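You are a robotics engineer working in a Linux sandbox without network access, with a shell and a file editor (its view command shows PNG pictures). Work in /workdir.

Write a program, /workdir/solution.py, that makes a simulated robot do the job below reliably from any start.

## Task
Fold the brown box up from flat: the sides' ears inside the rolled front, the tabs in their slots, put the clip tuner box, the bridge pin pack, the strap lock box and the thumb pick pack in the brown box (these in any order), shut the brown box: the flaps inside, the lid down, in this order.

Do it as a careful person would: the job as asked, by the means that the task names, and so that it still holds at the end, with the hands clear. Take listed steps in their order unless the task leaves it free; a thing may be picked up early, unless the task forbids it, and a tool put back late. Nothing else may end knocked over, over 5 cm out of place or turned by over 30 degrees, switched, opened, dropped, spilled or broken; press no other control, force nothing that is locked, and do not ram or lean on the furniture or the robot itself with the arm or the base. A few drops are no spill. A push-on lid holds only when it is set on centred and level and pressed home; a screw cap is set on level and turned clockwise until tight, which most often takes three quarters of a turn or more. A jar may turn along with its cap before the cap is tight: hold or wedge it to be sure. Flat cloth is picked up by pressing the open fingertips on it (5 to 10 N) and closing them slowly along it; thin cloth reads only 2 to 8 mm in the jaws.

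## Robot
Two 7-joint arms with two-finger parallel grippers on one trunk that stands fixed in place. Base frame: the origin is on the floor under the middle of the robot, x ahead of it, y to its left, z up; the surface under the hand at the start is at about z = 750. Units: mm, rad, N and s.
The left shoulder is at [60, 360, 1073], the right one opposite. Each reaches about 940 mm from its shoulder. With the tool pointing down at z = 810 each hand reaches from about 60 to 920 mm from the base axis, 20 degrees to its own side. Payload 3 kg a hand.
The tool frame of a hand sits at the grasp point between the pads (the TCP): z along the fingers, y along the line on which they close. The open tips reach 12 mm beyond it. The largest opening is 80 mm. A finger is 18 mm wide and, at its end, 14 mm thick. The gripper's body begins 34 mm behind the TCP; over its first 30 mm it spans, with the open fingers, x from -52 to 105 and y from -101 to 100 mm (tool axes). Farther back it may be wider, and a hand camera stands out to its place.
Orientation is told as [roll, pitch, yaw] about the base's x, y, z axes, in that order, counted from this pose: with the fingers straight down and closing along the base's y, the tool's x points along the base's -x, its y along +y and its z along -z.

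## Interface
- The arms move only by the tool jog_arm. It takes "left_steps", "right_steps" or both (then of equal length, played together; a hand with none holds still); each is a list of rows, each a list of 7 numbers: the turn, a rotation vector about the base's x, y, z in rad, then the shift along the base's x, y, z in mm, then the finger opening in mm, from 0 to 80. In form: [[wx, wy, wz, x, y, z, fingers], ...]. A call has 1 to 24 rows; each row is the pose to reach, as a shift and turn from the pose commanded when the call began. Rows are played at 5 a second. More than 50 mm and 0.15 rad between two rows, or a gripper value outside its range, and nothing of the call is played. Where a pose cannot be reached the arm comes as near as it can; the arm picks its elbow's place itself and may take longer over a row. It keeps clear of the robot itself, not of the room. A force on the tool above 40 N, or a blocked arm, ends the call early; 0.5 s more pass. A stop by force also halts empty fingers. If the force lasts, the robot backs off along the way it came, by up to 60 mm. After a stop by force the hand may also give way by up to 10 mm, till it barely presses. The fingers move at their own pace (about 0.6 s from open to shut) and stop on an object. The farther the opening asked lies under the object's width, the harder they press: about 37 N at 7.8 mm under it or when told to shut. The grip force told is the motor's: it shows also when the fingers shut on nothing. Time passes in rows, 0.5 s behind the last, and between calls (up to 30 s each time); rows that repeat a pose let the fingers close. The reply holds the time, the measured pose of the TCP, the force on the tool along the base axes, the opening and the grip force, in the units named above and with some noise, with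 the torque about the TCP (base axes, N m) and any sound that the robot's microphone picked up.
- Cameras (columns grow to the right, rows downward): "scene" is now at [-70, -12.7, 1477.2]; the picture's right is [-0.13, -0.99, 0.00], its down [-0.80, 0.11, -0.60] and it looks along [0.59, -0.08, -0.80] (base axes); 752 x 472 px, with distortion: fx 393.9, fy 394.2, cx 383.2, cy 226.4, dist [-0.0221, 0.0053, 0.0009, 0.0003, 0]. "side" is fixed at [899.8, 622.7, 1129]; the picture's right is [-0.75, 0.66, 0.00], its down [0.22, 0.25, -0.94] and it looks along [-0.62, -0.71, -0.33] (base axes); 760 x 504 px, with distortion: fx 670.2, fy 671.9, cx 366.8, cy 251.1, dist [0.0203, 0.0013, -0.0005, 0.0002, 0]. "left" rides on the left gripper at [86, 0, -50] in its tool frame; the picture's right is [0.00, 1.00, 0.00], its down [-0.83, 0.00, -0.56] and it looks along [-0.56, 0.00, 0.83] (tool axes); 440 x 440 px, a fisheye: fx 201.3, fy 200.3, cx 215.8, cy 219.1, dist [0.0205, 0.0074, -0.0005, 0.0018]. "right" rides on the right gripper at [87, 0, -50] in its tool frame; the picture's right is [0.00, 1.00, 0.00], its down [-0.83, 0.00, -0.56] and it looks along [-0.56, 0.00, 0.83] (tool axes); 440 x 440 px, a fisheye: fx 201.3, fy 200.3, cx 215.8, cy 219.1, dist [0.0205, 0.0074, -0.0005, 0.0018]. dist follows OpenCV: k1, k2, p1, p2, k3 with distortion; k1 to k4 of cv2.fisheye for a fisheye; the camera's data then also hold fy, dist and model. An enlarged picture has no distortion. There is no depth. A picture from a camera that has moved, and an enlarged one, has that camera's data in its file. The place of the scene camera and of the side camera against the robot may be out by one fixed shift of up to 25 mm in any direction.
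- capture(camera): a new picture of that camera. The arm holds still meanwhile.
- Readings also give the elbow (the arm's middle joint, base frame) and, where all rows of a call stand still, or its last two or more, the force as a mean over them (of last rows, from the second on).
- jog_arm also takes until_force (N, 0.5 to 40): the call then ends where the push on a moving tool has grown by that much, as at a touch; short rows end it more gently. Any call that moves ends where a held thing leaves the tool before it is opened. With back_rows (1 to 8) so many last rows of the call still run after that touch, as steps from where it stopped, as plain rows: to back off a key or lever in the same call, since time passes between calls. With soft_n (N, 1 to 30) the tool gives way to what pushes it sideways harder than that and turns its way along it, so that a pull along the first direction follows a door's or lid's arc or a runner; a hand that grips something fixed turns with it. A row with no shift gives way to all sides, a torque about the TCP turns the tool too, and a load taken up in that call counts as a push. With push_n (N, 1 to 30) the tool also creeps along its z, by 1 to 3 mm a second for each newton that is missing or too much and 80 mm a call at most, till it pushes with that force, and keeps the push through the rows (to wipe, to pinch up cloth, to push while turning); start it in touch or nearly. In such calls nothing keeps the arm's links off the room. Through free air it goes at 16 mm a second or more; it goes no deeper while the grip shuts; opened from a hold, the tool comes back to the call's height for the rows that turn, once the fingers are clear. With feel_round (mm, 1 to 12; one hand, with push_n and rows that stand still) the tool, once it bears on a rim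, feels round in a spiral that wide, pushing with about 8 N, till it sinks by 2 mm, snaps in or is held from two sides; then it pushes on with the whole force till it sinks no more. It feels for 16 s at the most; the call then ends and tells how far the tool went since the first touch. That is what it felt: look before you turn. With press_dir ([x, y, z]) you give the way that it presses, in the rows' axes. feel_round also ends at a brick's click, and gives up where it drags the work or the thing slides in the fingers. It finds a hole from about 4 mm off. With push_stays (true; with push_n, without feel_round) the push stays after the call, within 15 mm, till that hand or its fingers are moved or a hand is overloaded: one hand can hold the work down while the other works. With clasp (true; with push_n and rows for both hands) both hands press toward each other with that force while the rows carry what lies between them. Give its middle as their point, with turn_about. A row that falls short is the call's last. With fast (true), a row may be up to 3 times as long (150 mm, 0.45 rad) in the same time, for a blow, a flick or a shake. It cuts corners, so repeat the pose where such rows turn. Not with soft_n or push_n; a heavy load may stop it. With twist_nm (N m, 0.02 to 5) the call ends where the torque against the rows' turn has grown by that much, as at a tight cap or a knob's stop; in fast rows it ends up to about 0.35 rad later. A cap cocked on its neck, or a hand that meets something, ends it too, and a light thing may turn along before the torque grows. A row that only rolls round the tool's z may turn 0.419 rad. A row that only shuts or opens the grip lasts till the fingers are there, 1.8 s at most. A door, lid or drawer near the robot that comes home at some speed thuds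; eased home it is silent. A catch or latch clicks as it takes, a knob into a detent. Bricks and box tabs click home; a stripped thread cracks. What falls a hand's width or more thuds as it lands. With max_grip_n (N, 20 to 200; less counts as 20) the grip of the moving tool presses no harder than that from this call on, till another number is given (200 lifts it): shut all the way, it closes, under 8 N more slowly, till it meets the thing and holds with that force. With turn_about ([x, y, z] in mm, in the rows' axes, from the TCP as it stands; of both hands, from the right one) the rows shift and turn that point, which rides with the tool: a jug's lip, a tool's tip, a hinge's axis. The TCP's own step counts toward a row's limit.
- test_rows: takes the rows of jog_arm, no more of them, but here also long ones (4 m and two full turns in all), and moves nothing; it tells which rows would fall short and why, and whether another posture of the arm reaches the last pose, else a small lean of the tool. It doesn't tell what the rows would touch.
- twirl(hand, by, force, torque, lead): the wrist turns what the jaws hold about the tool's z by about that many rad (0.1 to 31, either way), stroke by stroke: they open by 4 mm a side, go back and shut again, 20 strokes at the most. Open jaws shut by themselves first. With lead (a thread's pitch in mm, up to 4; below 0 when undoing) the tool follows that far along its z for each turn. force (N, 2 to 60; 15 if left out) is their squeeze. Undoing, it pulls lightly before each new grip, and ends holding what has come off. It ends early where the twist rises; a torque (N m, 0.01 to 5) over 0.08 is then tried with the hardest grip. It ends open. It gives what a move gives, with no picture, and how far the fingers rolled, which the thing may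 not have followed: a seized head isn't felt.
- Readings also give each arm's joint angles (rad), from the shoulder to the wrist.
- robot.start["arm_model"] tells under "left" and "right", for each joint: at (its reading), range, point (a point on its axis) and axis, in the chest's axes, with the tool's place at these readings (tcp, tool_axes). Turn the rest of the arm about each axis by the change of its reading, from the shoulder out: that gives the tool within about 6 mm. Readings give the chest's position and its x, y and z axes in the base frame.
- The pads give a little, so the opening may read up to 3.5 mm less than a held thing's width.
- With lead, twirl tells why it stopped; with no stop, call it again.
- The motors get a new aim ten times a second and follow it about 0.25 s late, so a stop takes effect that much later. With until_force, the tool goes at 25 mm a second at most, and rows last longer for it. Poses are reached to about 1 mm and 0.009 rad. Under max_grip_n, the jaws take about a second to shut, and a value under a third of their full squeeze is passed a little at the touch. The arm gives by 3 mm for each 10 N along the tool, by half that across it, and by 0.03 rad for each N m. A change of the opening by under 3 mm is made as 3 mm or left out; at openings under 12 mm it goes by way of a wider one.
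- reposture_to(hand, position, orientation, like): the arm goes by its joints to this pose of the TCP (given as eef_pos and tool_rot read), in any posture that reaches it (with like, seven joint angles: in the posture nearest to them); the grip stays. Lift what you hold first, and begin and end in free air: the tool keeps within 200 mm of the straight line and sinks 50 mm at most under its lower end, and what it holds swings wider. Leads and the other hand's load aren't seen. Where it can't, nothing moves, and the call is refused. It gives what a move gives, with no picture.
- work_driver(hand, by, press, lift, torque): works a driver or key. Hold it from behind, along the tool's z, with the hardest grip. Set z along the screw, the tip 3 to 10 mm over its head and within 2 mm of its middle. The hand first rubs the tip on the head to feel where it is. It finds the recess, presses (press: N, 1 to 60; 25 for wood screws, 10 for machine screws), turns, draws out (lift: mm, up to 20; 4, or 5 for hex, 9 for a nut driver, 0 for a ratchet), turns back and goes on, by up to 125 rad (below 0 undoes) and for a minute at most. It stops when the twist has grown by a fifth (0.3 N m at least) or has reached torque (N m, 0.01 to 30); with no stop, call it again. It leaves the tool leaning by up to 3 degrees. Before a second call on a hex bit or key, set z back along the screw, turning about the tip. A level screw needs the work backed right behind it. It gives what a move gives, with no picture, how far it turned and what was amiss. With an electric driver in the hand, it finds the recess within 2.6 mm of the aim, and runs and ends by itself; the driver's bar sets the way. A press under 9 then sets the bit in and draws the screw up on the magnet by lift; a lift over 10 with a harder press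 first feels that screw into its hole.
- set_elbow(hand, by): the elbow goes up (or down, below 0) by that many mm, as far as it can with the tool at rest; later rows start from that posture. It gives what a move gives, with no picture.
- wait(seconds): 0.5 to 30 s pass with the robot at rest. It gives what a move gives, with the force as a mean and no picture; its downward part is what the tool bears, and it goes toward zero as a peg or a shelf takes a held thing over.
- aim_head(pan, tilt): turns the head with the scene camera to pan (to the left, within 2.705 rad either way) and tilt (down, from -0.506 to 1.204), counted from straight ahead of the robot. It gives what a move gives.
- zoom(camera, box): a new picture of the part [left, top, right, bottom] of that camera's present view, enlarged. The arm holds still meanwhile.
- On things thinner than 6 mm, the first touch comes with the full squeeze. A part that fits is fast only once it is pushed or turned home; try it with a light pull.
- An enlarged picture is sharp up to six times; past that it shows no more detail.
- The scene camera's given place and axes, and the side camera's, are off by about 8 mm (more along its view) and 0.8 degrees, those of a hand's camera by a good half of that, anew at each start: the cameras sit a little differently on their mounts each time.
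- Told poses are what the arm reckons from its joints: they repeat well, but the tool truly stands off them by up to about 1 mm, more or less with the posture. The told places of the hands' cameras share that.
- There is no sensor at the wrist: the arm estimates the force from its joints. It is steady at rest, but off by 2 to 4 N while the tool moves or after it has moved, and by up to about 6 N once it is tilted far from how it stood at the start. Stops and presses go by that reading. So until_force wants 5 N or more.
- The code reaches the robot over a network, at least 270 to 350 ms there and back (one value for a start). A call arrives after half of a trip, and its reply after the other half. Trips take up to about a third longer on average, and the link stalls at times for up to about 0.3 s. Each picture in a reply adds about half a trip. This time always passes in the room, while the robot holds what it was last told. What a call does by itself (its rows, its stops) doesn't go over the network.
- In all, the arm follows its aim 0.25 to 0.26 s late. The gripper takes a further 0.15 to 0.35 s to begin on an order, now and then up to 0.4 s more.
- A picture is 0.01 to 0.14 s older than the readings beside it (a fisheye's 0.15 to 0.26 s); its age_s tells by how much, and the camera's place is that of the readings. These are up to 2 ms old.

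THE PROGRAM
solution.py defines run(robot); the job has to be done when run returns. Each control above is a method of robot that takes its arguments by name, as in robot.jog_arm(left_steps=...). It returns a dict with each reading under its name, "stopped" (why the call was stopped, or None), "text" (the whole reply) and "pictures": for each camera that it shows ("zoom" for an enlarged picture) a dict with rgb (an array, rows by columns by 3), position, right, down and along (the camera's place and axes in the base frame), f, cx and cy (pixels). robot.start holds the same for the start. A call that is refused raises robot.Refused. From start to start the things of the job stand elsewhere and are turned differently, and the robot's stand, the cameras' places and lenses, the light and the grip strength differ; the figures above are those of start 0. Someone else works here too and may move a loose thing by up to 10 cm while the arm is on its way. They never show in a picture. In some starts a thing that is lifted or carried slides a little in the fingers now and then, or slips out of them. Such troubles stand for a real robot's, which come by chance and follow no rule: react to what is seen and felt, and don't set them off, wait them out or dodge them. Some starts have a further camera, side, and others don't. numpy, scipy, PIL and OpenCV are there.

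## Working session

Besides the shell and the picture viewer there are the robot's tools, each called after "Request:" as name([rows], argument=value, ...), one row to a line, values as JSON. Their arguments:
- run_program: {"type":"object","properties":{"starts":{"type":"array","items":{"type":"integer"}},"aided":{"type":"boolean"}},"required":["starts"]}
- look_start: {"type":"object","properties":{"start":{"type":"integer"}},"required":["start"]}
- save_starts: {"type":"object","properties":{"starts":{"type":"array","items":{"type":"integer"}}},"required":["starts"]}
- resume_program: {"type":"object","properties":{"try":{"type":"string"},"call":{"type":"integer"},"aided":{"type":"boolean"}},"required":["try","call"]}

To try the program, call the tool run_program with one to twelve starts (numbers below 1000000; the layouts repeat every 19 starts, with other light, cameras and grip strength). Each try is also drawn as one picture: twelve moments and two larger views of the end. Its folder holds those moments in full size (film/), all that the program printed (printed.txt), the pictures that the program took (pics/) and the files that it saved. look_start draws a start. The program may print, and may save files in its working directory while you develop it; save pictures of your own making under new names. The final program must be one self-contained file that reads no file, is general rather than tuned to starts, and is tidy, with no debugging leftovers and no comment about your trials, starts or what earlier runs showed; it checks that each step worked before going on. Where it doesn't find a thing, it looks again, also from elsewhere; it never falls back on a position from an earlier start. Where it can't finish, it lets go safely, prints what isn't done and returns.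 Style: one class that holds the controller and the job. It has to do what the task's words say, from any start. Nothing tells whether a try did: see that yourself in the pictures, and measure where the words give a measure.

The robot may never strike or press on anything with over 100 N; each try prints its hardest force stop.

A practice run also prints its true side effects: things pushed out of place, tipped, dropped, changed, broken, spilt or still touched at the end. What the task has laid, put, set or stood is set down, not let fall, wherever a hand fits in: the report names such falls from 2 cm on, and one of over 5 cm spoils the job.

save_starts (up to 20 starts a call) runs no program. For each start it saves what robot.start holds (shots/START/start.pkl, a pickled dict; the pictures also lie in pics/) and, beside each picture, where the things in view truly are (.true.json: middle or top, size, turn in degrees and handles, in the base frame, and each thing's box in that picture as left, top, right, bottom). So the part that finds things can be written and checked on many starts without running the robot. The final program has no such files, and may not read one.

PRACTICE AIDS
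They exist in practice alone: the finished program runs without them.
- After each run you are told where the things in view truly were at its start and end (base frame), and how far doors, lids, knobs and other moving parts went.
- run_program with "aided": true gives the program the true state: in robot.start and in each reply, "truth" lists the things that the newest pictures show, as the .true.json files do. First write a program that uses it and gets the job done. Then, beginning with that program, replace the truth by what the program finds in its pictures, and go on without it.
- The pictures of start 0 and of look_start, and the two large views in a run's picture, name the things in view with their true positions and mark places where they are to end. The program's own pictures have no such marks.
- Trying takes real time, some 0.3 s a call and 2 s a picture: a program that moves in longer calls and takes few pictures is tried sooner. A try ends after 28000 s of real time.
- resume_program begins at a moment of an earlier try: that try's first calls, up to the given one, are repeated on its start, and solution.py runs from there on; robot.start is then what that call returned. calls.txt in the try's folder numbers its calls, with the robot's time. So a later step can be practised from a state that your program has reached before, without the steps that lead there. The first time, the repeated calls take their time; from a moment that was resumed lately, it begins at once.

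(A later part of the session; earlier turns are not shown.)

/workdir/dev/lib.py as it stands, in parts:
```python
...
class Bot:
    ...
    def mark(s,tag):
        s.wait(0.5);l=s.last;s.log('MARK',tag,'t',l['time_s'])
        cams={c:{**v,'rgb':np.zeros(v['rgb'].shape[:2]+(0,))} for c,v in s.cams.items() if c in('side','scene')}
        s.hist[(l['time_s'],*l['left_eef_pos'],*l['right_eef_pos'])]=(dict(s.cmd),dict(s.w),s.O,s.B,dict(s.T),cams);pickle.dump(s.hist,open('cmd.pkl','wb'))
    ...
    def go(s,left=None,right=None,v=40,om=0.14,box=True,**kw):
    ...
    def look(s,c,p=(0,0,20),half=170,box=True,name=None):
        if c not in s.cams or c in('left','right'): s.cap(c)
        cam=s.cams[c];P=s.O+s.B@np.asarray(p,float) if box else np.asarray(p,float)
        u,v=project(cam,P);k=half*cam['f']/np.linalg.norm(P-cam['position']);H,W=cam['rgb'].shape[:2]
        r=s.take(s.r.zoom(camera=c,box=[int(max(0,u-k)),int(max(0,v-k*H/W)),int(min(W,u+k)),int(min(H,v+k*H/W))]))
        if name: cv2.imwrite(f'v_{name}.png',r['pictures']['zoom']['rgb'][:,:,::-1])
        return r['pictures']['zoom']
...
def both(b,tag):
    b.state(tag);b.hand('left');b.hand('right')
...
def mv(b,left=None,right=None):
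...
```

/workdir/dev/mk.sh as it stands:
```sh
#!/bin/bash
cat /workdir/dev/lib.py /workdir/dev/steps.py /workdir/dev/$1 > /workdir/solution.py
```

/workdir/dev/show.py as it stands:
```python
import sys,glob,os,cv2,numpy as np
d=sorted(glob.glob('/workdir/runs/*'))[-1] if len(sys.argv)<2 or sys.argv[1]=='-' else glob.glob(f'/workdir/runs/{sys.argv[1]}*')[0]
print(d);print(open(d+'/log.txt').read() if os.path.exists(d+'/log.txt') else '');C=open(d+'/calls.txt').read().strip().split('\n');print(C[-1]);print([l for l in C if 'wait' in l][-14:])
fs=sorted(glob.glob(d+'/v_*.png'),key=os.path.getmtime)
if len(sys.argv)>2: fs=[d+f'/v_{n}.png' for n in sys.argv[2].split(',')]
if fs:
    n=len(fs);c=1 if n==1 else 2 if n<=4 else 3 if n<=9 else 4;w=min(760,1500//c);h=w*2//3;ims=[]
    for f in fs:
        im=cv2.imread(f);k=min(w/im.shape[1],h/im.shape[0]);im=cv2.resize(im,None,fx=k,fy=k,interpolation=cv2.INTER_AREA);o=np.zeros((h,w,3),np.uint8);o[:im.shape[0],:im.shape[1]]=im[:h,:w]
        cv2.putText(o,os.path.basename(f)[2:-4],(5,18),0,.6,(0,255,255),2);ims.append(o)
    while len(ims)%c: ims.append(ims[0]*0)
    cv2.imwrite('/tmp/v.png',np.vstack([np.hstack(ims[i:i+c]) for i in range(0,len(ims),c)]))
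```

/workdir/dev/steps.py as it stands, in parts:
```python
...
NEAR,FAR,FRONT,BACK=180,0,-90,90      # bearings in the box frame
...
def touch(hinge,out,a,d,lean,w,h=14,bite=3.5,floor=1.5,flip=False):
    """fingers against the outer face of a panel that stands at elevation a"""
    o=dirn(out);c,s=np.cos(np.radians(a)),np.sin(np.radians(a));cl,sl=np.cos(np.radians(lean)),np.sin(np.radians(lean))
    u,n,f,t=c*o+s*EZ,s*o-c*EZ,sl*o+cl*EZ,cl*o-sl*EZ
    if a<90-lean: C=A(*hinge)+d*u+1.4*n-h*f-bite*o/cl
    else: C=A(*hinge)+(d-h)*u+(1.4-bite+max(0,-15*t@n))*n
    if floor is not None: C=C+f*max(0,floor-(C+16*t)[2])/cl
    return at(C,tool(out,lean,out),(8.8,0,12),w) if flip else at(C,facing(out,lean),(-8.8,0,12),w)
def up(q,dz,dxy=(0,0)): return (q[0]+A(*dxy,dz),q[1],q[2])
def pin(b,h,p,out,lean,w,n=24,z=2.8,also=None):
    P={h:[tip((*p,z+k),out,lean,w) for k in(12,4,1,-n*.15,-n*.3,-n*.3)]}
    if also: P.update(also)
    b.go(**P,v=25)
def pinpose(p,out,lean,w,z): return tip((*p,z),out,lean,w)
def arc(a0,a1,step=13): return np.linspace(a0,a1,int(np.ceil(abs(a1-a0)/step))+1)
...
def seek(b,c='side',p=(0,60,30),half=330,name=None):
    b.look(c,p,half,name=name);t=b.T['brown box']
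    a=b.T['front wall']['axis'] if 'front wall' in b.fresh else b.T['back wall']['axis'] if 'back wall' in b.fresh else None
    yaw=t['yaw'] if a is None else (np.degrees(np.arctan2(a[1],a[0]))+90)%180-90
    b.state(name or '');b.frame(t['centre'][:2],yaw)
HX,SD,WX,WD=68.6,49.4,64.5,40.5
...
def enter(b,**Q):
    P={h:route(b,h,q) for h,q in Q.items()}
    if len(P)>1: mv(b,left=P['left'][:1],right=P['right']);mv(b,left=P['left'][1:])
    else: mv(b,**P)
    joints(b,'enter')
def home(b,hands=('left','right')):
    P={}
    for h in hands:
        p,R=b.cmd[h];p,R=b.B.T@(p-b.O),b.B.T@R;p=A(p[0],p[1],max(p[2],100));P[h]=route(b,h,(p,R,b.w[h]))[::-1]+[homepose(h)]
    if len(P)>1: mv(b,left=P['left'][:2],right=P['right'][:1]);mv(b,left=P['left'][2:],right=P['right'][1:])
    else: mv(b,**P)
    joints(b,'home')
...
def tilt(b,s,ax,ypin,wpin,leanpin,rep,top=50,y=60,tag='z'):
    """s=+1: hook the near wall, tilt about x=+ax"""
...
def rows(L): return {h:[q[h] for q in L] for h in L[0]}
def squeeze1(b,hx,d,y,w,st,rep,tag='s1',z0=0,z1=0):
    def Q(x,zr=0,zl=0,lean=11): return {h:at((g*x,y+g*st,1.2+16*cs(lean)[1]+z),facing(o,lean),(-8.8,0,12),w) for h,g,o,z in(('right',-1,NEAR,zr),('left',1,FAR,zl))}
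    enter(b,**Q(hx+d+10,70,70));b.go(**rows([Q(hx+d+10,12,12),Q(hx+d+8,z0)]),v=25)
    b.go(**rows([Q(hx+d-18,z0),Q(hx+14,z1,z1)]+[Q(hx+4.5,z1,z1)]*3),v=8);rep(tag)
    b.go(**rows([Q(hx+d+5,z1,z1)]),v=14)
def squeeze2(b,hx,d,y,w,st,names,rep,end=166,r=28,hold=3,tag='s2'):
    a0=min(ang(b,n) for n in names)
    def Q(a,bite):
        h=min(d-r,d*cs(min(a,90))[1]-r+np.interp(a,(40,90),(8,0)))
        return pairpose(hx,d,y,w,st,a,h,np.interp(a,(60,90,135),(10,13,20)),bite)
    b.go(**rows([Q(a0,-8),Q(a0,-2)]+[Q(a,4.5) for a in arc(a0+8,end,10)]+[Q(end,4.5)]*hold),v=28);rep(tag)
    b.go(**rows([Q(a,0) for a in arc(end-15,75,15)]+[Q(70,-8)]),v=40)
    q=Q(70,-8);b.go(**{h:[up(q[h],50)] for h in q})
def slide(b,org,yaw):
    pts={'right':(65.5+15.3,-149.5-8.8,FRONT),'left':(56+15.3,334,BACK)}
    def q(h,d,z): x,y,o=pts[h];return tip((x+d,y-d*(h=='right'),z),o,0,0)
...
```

Request:
resume_program(try="041_start0", call=31, aided=true)

```text
start 0: the program ran to its end; ended at 118 s after 33 calls; force stops 0; side effects: none; picture: runs/043_start0/film.png
truly, at the start (base frame, mm): brown box middle [470.0, -182.0, 751.0], turned 3.0 degrees; clip tuner box middle [413.0, -466.0, 759.0], turned -106.0 degrees; brown box inside top [470.0, -181.0, 753.0], turned 3.0 degrees; bridge pin pack middle [383.0, 216.0, 758.0], turned -86.0 degrees; strap lock box middle [568.0, -462.0, 759.0], turned 48.0 degrees; thumb pick pack middle [511.0, 246.0, 758.0], turned -52.0 degrees; brown box inner wall middle [480.0, -355.0, 751.0], turned to 0.0 degrees (shut 90.0, open 0.0); brown box wall top middle [478.0, -327.0, 751.0], turned to -0.0 degrees (shut 90.0, open 0.0); brown box right front ear middle [571.0, -294.0, 751.0], turned to -0.0 degrees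 (shut 90.0, open 0.0); brown box front wall middle [477.0, -299.0, 751.0], turned to -0.0 degrees (shut 90.0, open 0.0); cross screwdriver middle [645.0, 120.0, 765.0], turned -97.0 degrees; brown box left front ear middle [383.0, -305.0, 751.0], turned to -0.0 degrees (shut 90.0, open 0.0); largest hex key middle [727.0, 130.0, 765.0], turned to -0.0 degrees (shut 0.0, open 180.0); microfibre cloth middle [737.0, -402.0, 753.0], its own corners [[602.0, -290.0, 753.0], [623.0, -528.0, 754.0], [864.0, -509.0, 753.0], [843.0, -271.0, 753.0]], 100% lying open; second hex key middle [733.0, 136.0, 765.0], turned to -0.0 degrees (shut 0.0, open 180.0); third hex key middle [737.0, 141.0, 765.0], turned to -0.0 degrees (shut 0.0, open 180.0)
truly, at the end (base frame, mm): brown box middle [426.0, -174.0, 751.0], turned 1.0 degrees; clip tuner box middle [413.0, -466.0, 759.0], turned -106.0 degrees; brown box inside top [426.0, -172.0, 753.0], turned 1.0 degrees; bridge pin pack middle [383.0, 216.0, 758.0], turned -86.0 degrees; strap lock box middle [568.0, -462.0, 759.0], turned 48.0 degrees; thumb pick pack middle [511.0, 246.0, 758.0], turned -52.0 degrees; brown box right front ear middle [518.0, -290.0, 763.0], turned to 0.2 degrees (shut 90.0, open 0.0); brown box inner wall middle [428.0, -347.0, 752.0], turned to 0.1 degrees (shut 90.0, open 0.0); brown box wall top middle [428.0, -319.0, 752.0], turned to 0.0 degrees (shut 90.0, open 0.0); brown box lid flap middle [423.0, 161.0, 752.0], turned to 0.4 degrees (shut 90.0, open 0.0); brown box front wall middle [427.0, -291.0, 752.0], turned to 0.2 degrees (shut 90.0, open 0.0); brown box left front ear middle [340.0, -292.0, 769.0], turned to -0.0 degrees (shut 90.0, open 0.0); brown box right lid wing middle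 [507.0, 59.0, 756.0], turned to 12.9 degrees (shut 90.0, open 0.0); brown box lid middle [424.0, 54.0, 752.0], turned to -1.3 degrees (shut 90.0, open 0.0); brown box right side middle [517.0, -173.0, 763.0], turned to 27.9 degrees (shut 90.0, open 0.0); cross screwdriver middle [645.0, 120.0, 765.0], turned -97.0 degrees
truly, parts that move: brown box inner wall turns from 90 (shut) to 0 (open) degrees: 0 at the start, 0 to 0.1 on the way, 0.1 at the end; brown box wall top turns from 90 (shut) to 0 (open) degrees: -0 at the start, -0 to -0 on the way, 0 at the end; brown box right front ear turns from 90 (shut) to 0 (open) degrees: -0 at the start, -0 to 0.2 on the way, 0.2 at the end; brown box front wall turns from 90 (shut) to 0 (open) degrees: -0 at the start, -0 to 0.9 on the way, 0.2 at the end; brown box left front ear turns from 90 (shut) to 0 (open) degrees: -0 at the start, -0 to -0 on the way, -0 at the end; largest hex key turns from 0 (shut) to 180 (open) degrees: -0 at the start, -0 to -0 on the way, -0 at the end; second hex key turns from 0 (shut) to 180 (open) degrees: -0 at the start, -0 to -0 on the way, -0 at the end; third hex key turns from 0 (shut) to 180 (open) degrees: -0 at the start, -0 to -0 on the way, -0 at the end
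```

```bash
cd /workdir/dev; python3 show.py
```

```text
/workdir/runs/043_start0
resumed uns/041_start0/cmd.pkl 54.5
  S  inwa=0 lifl=0 wato=0 frwa=1 lfrea=-0 rfrea=0 li=-1 lliwi=0 rliwi=2 lsi=44 box[0. 0. 1.] y0.0 t0
  J start 54.5 -0.3 -0.3 0.7 2.7 0.3 0.7 -1.4 | -0.6 -0.3 0.6 2.8 0.3 0.7 -1.9 |
  J enter 59.5 0.3 1.0 0.7 1.3 -0.5 1.2 -2.2 | -0.5 -0.2 1.6 3.0 1.1 0.1 0.0 |
  S s1 lsi=80 rsi=58 rbaea=0 lfrea=-0 lbaea=1 frwa=1 bawa=2 rfrea=0 wato=0 box[-10.   0.   5.] y1.0 t3
  H  left [96.2 27.3 34.7] w 80.0 F [21.1  0.6 19.5] q56 [-0.541, 0.995]
  H  right [-90.7  -5.5  22.6] w 79.4 F [-25.7  -1.4   0.6] q56 [1.787, 0.407]
  J home 72.3 -0.4 -0.2 0.7 2.6 0.2 0.7 -1.4 | -0.8 -0.2 0.8 2.6 0.3 0.7 -1.8 |
  S s1free inwa=0 rfrea=0 wato=0 lifl=0 frwa=0 lfrea=-0 rliwi=1 li=-2 rsi=28 box[-6. -1.  1.] y1.0 t0
MARK s1 t 74.2
  J enter 78.5 -0.1 0.5 0.6 2.2 -0.4 0.6 -2.3 | -0.6 -0.6 2.1 2.8 1.6 0.1 -0.1 |
  S zw1 rliwi=40 lbaea=1 li=9 lsi=53 bawa=0 lifl=0 rbaea=6 lliwi=0 lfrea=-0 box[42.  1. 64.] y2.0 t44
  H  left [ 81.  238.1  16.6] w 59.8 F [-0.5 -0.3 21. ] q56 [-0.536, 0.529]
  H  right [-34.2  71.4 116.3] w 0.0 F [-5.2  0.4  0.3] q56 [2.042, 0.197]
  J home 93.0 -0.4 -0.2 0.8 2.6 0.2 0.7 -1.4 | -0.8 -0.3 0.8 2.7 0.3 0.7 -1.8 |
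  S  inwa=0 wato=0 rfrea=0 lifl=0 frwa=0 lfrea=-0 rliwi=13 li=-1 rsi=28 box[ 5. -1.  1.] y2.0 t0
MARK zw1 t 94.8
  J enter 99.6 -1.0 -0.4 2.0 2.7 0.8 0.4 0.3 | -0.2 0.8 0.7 1.7 -0.3 1.2 0.6 |
  S zw2 lliwi=42 rbaea=2 li=3 rsi=39 bawa=1 lifl=0 lbaea=3 rliwi=13 rfrea=0 lsi=44 box[-37.  -2.  57.] y0.0 t46
  H  left [-80.6 239.7  16.5] w 60.2 F [-6.6  1.7 27.2] q56 [1.178, 0.283]
  H  right [ 36.6  72.3 118.2] w 0.0 F [ 7.  -0.3  4.1] q56 [-0.129, 1.389]
  J home 115.9 -0.5 -0.2 0.8 2.6 0.3 0.7 -1.4 | -0.6 -0.2 0.6 2.6 0.2 0.7 -1.8 |
  S free rfrea=0 inwa=0 wato=0 lifl=0 frwa=0 lfrea=-0 rliwi=13 li=-1 rsi=28 box[-6. -2.  1.] y1.0 t0
MARK zw2 t 117.7

64 117.7 s wait
['7 11.4 s wait', '19 30.8 s wait', '31 54.5 s wait', '42 74.2 s wait', '53 94.8 s wait', '64 117.7 s wait']
```

View /tmp/v.png

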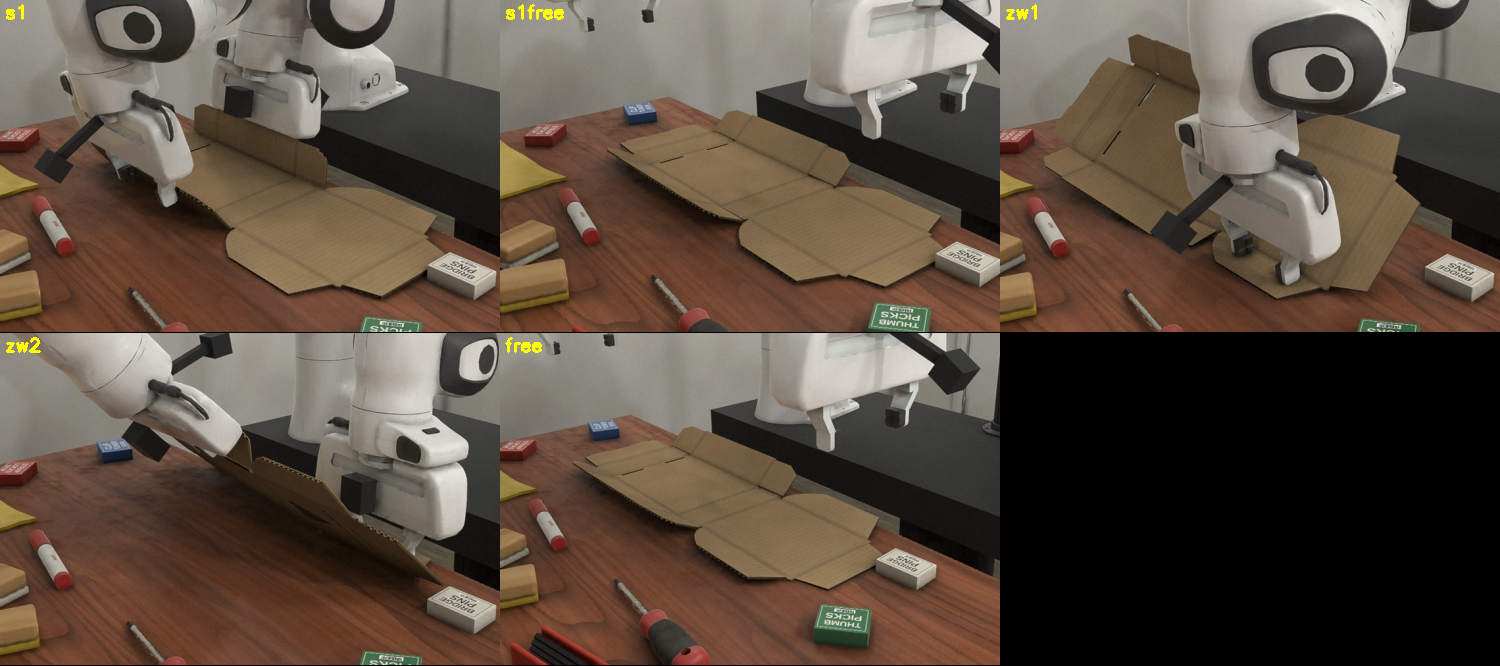

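```bash
cd /workdir/dev; python3 - <<'EOF'
s=open('steps.py').read()
a=s.index('def squeeze1');b=s.index('def squeeze2')
s=s[:a]+'''def fold(b,s,hx,d,y,w,a0,rep,first=False,top=95,tag='f'):
    """s=+1: the far panel"""
    hook,hold,out,po=('left','right',FAR,NEAR) if s>0 else ('right','left',NEAR,FAR);P=(-s*12,y)
    def N(a,bite=3.5): return touch((s*hx,y,1.4),out,a,d,14 if s>0 else 18,w,h=12,bite=bite)
    Q={hook:up(N(a0,-14),55),hold:pinpose(P,po,16,80,62)}
    if first: enter(b,**Q)
    else: mv(b,**{h:[q] for h,q in Q.items()})
    pin(b,hold,P,po,16,80,also={hook:[up(N(a0,-14),10),N(a0,-12)]})
    b.go(**{hook:[N(a0,-3),N(a0,1)]+[N(a) for a in(*arc(a0+6,top),top)]},v=28);rep(tag)
    b.go(**{hook:[N(a,0) for a in(80,62,47)]+[N(42,-12)]},v=40)
    b.go(**{hook:[up(N(42,-14),40)],hold:[pinpose(P,po,16,80,62)]})
'''+s[b:]
s=s.replace("    b.go(**rows([Q(a0,-8),Q(a0,-2)]","    q=Q(a0,-14)\n    if first: enter(b,**{h:up(q[h],45) for h in q})\n    else: mv(b,**{h:[up(q[h],40)] for h in q})\n    b.go(**rows([q,Q(a0,-2)]").replace("hold=3,tag='s2')","hold=3,tag='s2',first=False)")
s=s.replace("np.interp(a,(40,90),(8,0)))","np.interp(a,(40,90),(6,0)))")
s=s.replace("    q=Q(70,-8);b.go(**{h:[up(q[h],50)] for h in q})\n","    home(b)\n")
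open('steps.py','w').write(s)
EOF
cat > e10.py <<'EOF'
def main(b):
    def rep(t): b.look('side',(0,120,50),300,name=t);both(b,t)
    seek(b)
    fold(b,1,HX,SD,55,0,17,rep,True);home(b);seek(b);b.mark('f')
    tilt(b,1,WX,240,60,5,rep,top=60,y=72,tag='zw1');seek(b,p=(0,160,30));b.mark('zw1')
    tilt(b,-1,WX,240,60,5,rep,top=58,y=72,tag='zw2');seek(b,p=(0,160,30));b.mark('zw2')
    fold(b,1,WX,WD,240,40,20,rep,True,tag='fw1');fold(b,-1,WX,WD,240,40,20,rep,tag='fw2');b.mark('fw')
    b.T['w']={'now':45};squeeze2(b,WX,WD,240,60,5,('w',),rep,r=25,tag='sw');seek(b,p=(0,160,30),name='wfree');b.mark('sw')
    squeeze2(b,HX,SD,45,50,5,('w',),rep,first=True);seek(b,name='free');b.mark('ss')
EOF
./mk.sh e10.py
```

```text
(no output)
```

Request:
resume_program(try="041_start0", call=31, aided=true)

```text
start 0: the program ran to its end; ended at 147 s after 51 calls; force stops 1, the hardest at 45 N; side effects: order box right dust is still touched; order box left dust is still touched; picture: runs/044_start0/film.png
truly, at the start (base frame, mm): brown box middle [470.0, -182.0, 751.0], turned 3.0 degrees; clip tuner box middle [413.0, -466.0, 759.0], turned -106.0 degrees; brown box inside top [470.0, -181.0, 753.0], turned 3.0 degrees; bridge pin pack middle [383.0, 216.0, 758.0], turned -86.0 degrees; strap lock box middle [568.0, -462.0, 759.0], turned 48.0 degrees; thumb pick pack middle [511.0, 246.0, 758.0], turned -52.0 degrees; brown box inner wall middle [480.0, -355.0, 751.0], turned to 0.0 degrees (shut 90.0, open 0.0); brown box wall top middle [478.0, -327.0, 751.0], turned to -0.0 degrees (shut 90.0, open 0.0); brown box right front ear middle [571.0, -294.0, 751.0], turned to -0.0 degrees (shut 90.0, open 0.0); brown box front wall middle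 [477.0, -299.0, 751.0], turned to -0.0 degrees (shut 90.0, open 0.0); cross screwdriver middle [645.0, 120.0, 765.0], turned -97.0 degrees; brown box left front ear middle [383.0, -305.0, 751.0], turned to -0.0 degrees (shut 90.0, open 0.0); largest hex key middle [727.0, 130.0, 765.0], turned to -0.0 degrees (shut 0.0, open 180.0); microfibre cloth middle [737.0, -402.0, 753.0], its own corners [[602.0, -290.0, 753.0], [623.0, -528.0, 754.0], [864.0, -509.0, 753.0], [843.0, -271.0, 753.0]], 100% lying open; second hex key middle [733.0, 136.0, 765.0], turned to -0.0 degrees (shut 0.0, open 180.0); third hex key middle [737.0, 141.0, 765.0], turned to -0.0 degrees (shut 0.0, open 180.0)
truly, at the end (base frame, mm): brown box middle [441.0, -168.0, 760.0], turned 2.0 degrees; clip tuner box middle [413.0, -466.0, 759.0], turned -106.0 degrees; brown box inside top [440.0, -167.0, 761.0], turned 2.0 degrees; bridge pin pack middle [383.0, 216.0, 758.0], turned -86.0 degrees; strap lock box middle [568.0, -462.0, 759.0], turned 48.0 degrees; thumb pick pack middle [511.0, 246.0, 758.0], turned -52.0 degrees; brown box left lid wing middle [361.0, 59.0, 786.0], turned to 80.2 degrees (shut 90.0, open 0.0); brown box right lid wing middle [499.0, 64.0, 796.0], turned to 71.6 degrees (shut 90.0, open 0.0); brown box lid middle [430.0, 59.0, 772.0], turned to -2.0 degrees (shut 90.0, open 0.0); brown box left back ear middle [348.0, -56.0, 774.0], turned to 1.2 degrees (shut 90.0, open 0.0); brown box lid flap middle [425.0, 166.0, 779.0], turned to 0.3 degrees (shut 90.0, open 0.0); brown box right back ear middle [519.0, -49.0, 788.0], turned to 1.2 degrees (shut 90.0, open 0.0); brown box back wall middle [435.0, -52.0, 764.0], turned to 4.1 degrees (shut 90.0, open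 0.0); cross screwdriver middle [645.0, 120.0, 765.0], turned -97.0 degrees; largest hex key middle [727.0, 130.0, 765.0], turned to -0.0 degrees (shut 0.0, open 180.0); second hex key middle [733.0, 136.0, 765.0], turned to -0.0 degrees (shut 0.0, open 180.0)
truly, parts that move: brown box inner wall turns from 90 (shut) to 0 (open) degrees: 0 at the start, 0 to 0.1 on the way, 0.1 at the end; brown box wall top turns from 90 (shut) to 0 (open) degrees: -0 at the start, -0 to -0 on the way, 0 at the end; brown box right front ear turns from 90 (shut) to 0 (open) degrees: -0 at the start, -0 to 0.2 on the way, 0.2 at the end; brown box front wall turns from 90 (shut) to 0 (open) degrees: -0 at the start, -0 to 0.9 on the way, 0.5 at the end; brown box left front ear turns from 90 (shut) to 0 (open) degrees: -0 at the start, -0 to -0 on the way, -0 at the end; largest hex key turns from 0 (shut) to 180 (open) degrees: -0 at the start, -0 to -0 on the way, -0 at the end; second hex key turns from 0 (shut) to 180 (open) degrees: -0 at the start, -0 to -0 on the way, -0 at the end; third hex key turns from 0 (shut) to 180 (open) degrees: -0 at the start, -0 to -0 on the way, -0 at the end
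```

```bash
cd /workdir/dev; python3 show.py | grep -v "J home"
```

```text
/workdir/runs/044_start0
resumed uns/041_start0/cmd.pkl 54.5
  S  inwa=0 lifl=0 wato=0 frwa=1 lfrea=-0 rfrea=0 li=-1 lliwi=0 rliwi=2 lsi=44 box[0. 0. 1.] y0.0 t0
  J enter 59.5 0.2 1.0 0.7 1.3 -0.5 1.2 -2.2 | -1.5 -0.4 2.4 2.7 0.9 0.0 0.1 |
  S f rsi=98 rbaea=0 bawa=0 lsi=44 lbaea=1 frwa=1 li=-0 rfrea=0 rliwi=1 box[0. 0. 1.] y0.0 t0
  H  left [76.4 55.5 49.2] w 0.0 F [ 5.1 -3.1  1.6] q56 [-0.48, 0.976]
  H  right [-14.9  54.9  16.8] w 79.7 F [ 3.2  1.7 29.6] q56 [1.571, -0.065]
  S  rfrea=0 inwa=0 wato=0 lifl=0 frwa=1 lfrea=-0 rliwi=1 li=-0 rsi=50 box[-1. -1.  1.] y0.0 t0
MARK f t 74.5
  J enter 78.8 -0.1 0.5 0.6 2.2 -0.4 0.6 -2.3 | -0.6 -0.7 2.0 2.8 1.6 0.2 -0.1 |
  S zw1 rliwi=52 lbaea=1 li=5 lsi=52 bawa=1 lifl=0 rbaea=4 lliwi=0 rsi=54 box[49. -1. 66.] y2.0 t56
  H  left [ 82.4 238.9  16.9] w 59.5 F [ 0.5  1.  18.4] q56 [-0.529, 0.546]
  H  right [-13.2  72.5 128. ] w 0.0 F [-4.7  0.7  1.5] q56 [2.061, 0.264]
  S  inwa=0 rfrea=0 wato=0 lifl=0 frwa=1 lfrea=-0 rliwi=18 li=-2 rsi=50 box[ 4. -2.  1.] y2.0 t0
MARK zw1 t 95.5
  J enter 100.1 -1.1 -0.4 2.1 2.7 0.7 0.3 0.3 | -2.0 -0.8 2.3 1.7 0.7 1.3 -0.0 |
  S zw2 lliwi=51 rbaea=1 li=7 rsi=55 bawa=1 lifl=0 lbaea=6 rliwi=18 lsi=51 rfrea=0 box[-49.   0.  69.] y1.0 t55
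  H  left [-80.  239.4  16.6] w 59.8 F [-5.5  0.6 25.9] q56 [1.114, 0.255]
  H  right [ 17.1  71.7 125.8] w 0.0 F [ 6.  -2.   1.7] q56 [0.63, 1.625]
  S  rfrea=0 inwa=0 wato=0 lifl=0 frwa=0 lfrea=-0 rliwi=18 li=-1 rsi=50 box[0. 0. 1.] y2.0 t0
MARK zw2 t 117.1
  J enter 121.4 -0.2 0.7 0.7 1.9 -0.4 0.9 -2.4 | -1.1 -0.9 2.1 2.2 1.1 0.5 0.2 |
  S fw1 rliwi=98 li=0 lliwi=18 lifl=0 bawa=1 rbaea=1 lbaea=1 box[0. 0. 3.] y2.0 t1
  H  left [ 73.9 240.6  40.7] w 39.7 F [ 5.3 -2.3  1.5] q56 [-0.578, 0.803]
  H  right [-14.9 240.3  17. ] w 79.7 F [-4.8 -2.9 22.3] q56 [1.204, 0.45]
  S fw2 lliwi=94 li=0 rliwi=50 lifl=0 bawa=1 lbaea=1 rbaea=1 lsi=44 rsi=50 box[ 3. -1.  3.] y2.0 t1
  H  left [ 18.5 239.2  16.7] w 79.7 F [ 0.3 -0.1 21. ] q56 [-0.585, 0.71]
  H  right [-73.  240.2  38.4] w 39.7 F [-7.5  0.4 -0.4] q56 [1.189, 0.421]
MARK fw t 141.3
  ! stopped in row 13 (left hand): the force on the tool passed its limit at 45 N (the readings are from after the 
  S ABORT lliwi=80 rliwi=72 li=-2 lbaea=1 lifl=0 rbaea=1 bawa=4 box[ 5.  5. 10.] y2.0 t5
  H  left [ 78.5 248.3  35.5] w 59.8 F [ 4.2 -1.7  0.3] q56 [-0.531, 0.841]
  H  right [-76.  237.9  25.3] w 59.8 F [-3.1  0.2  1.5] q56 [1.246, 0.419]

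82 146.8 s zoom
['7 11.4 s wait', '19 30.8 s wait', '31 54.5 s wait', '43 74.5 s wait', '54 95.5 s wait', '65 117.1 s wait', '79 141.3 s wait']
```

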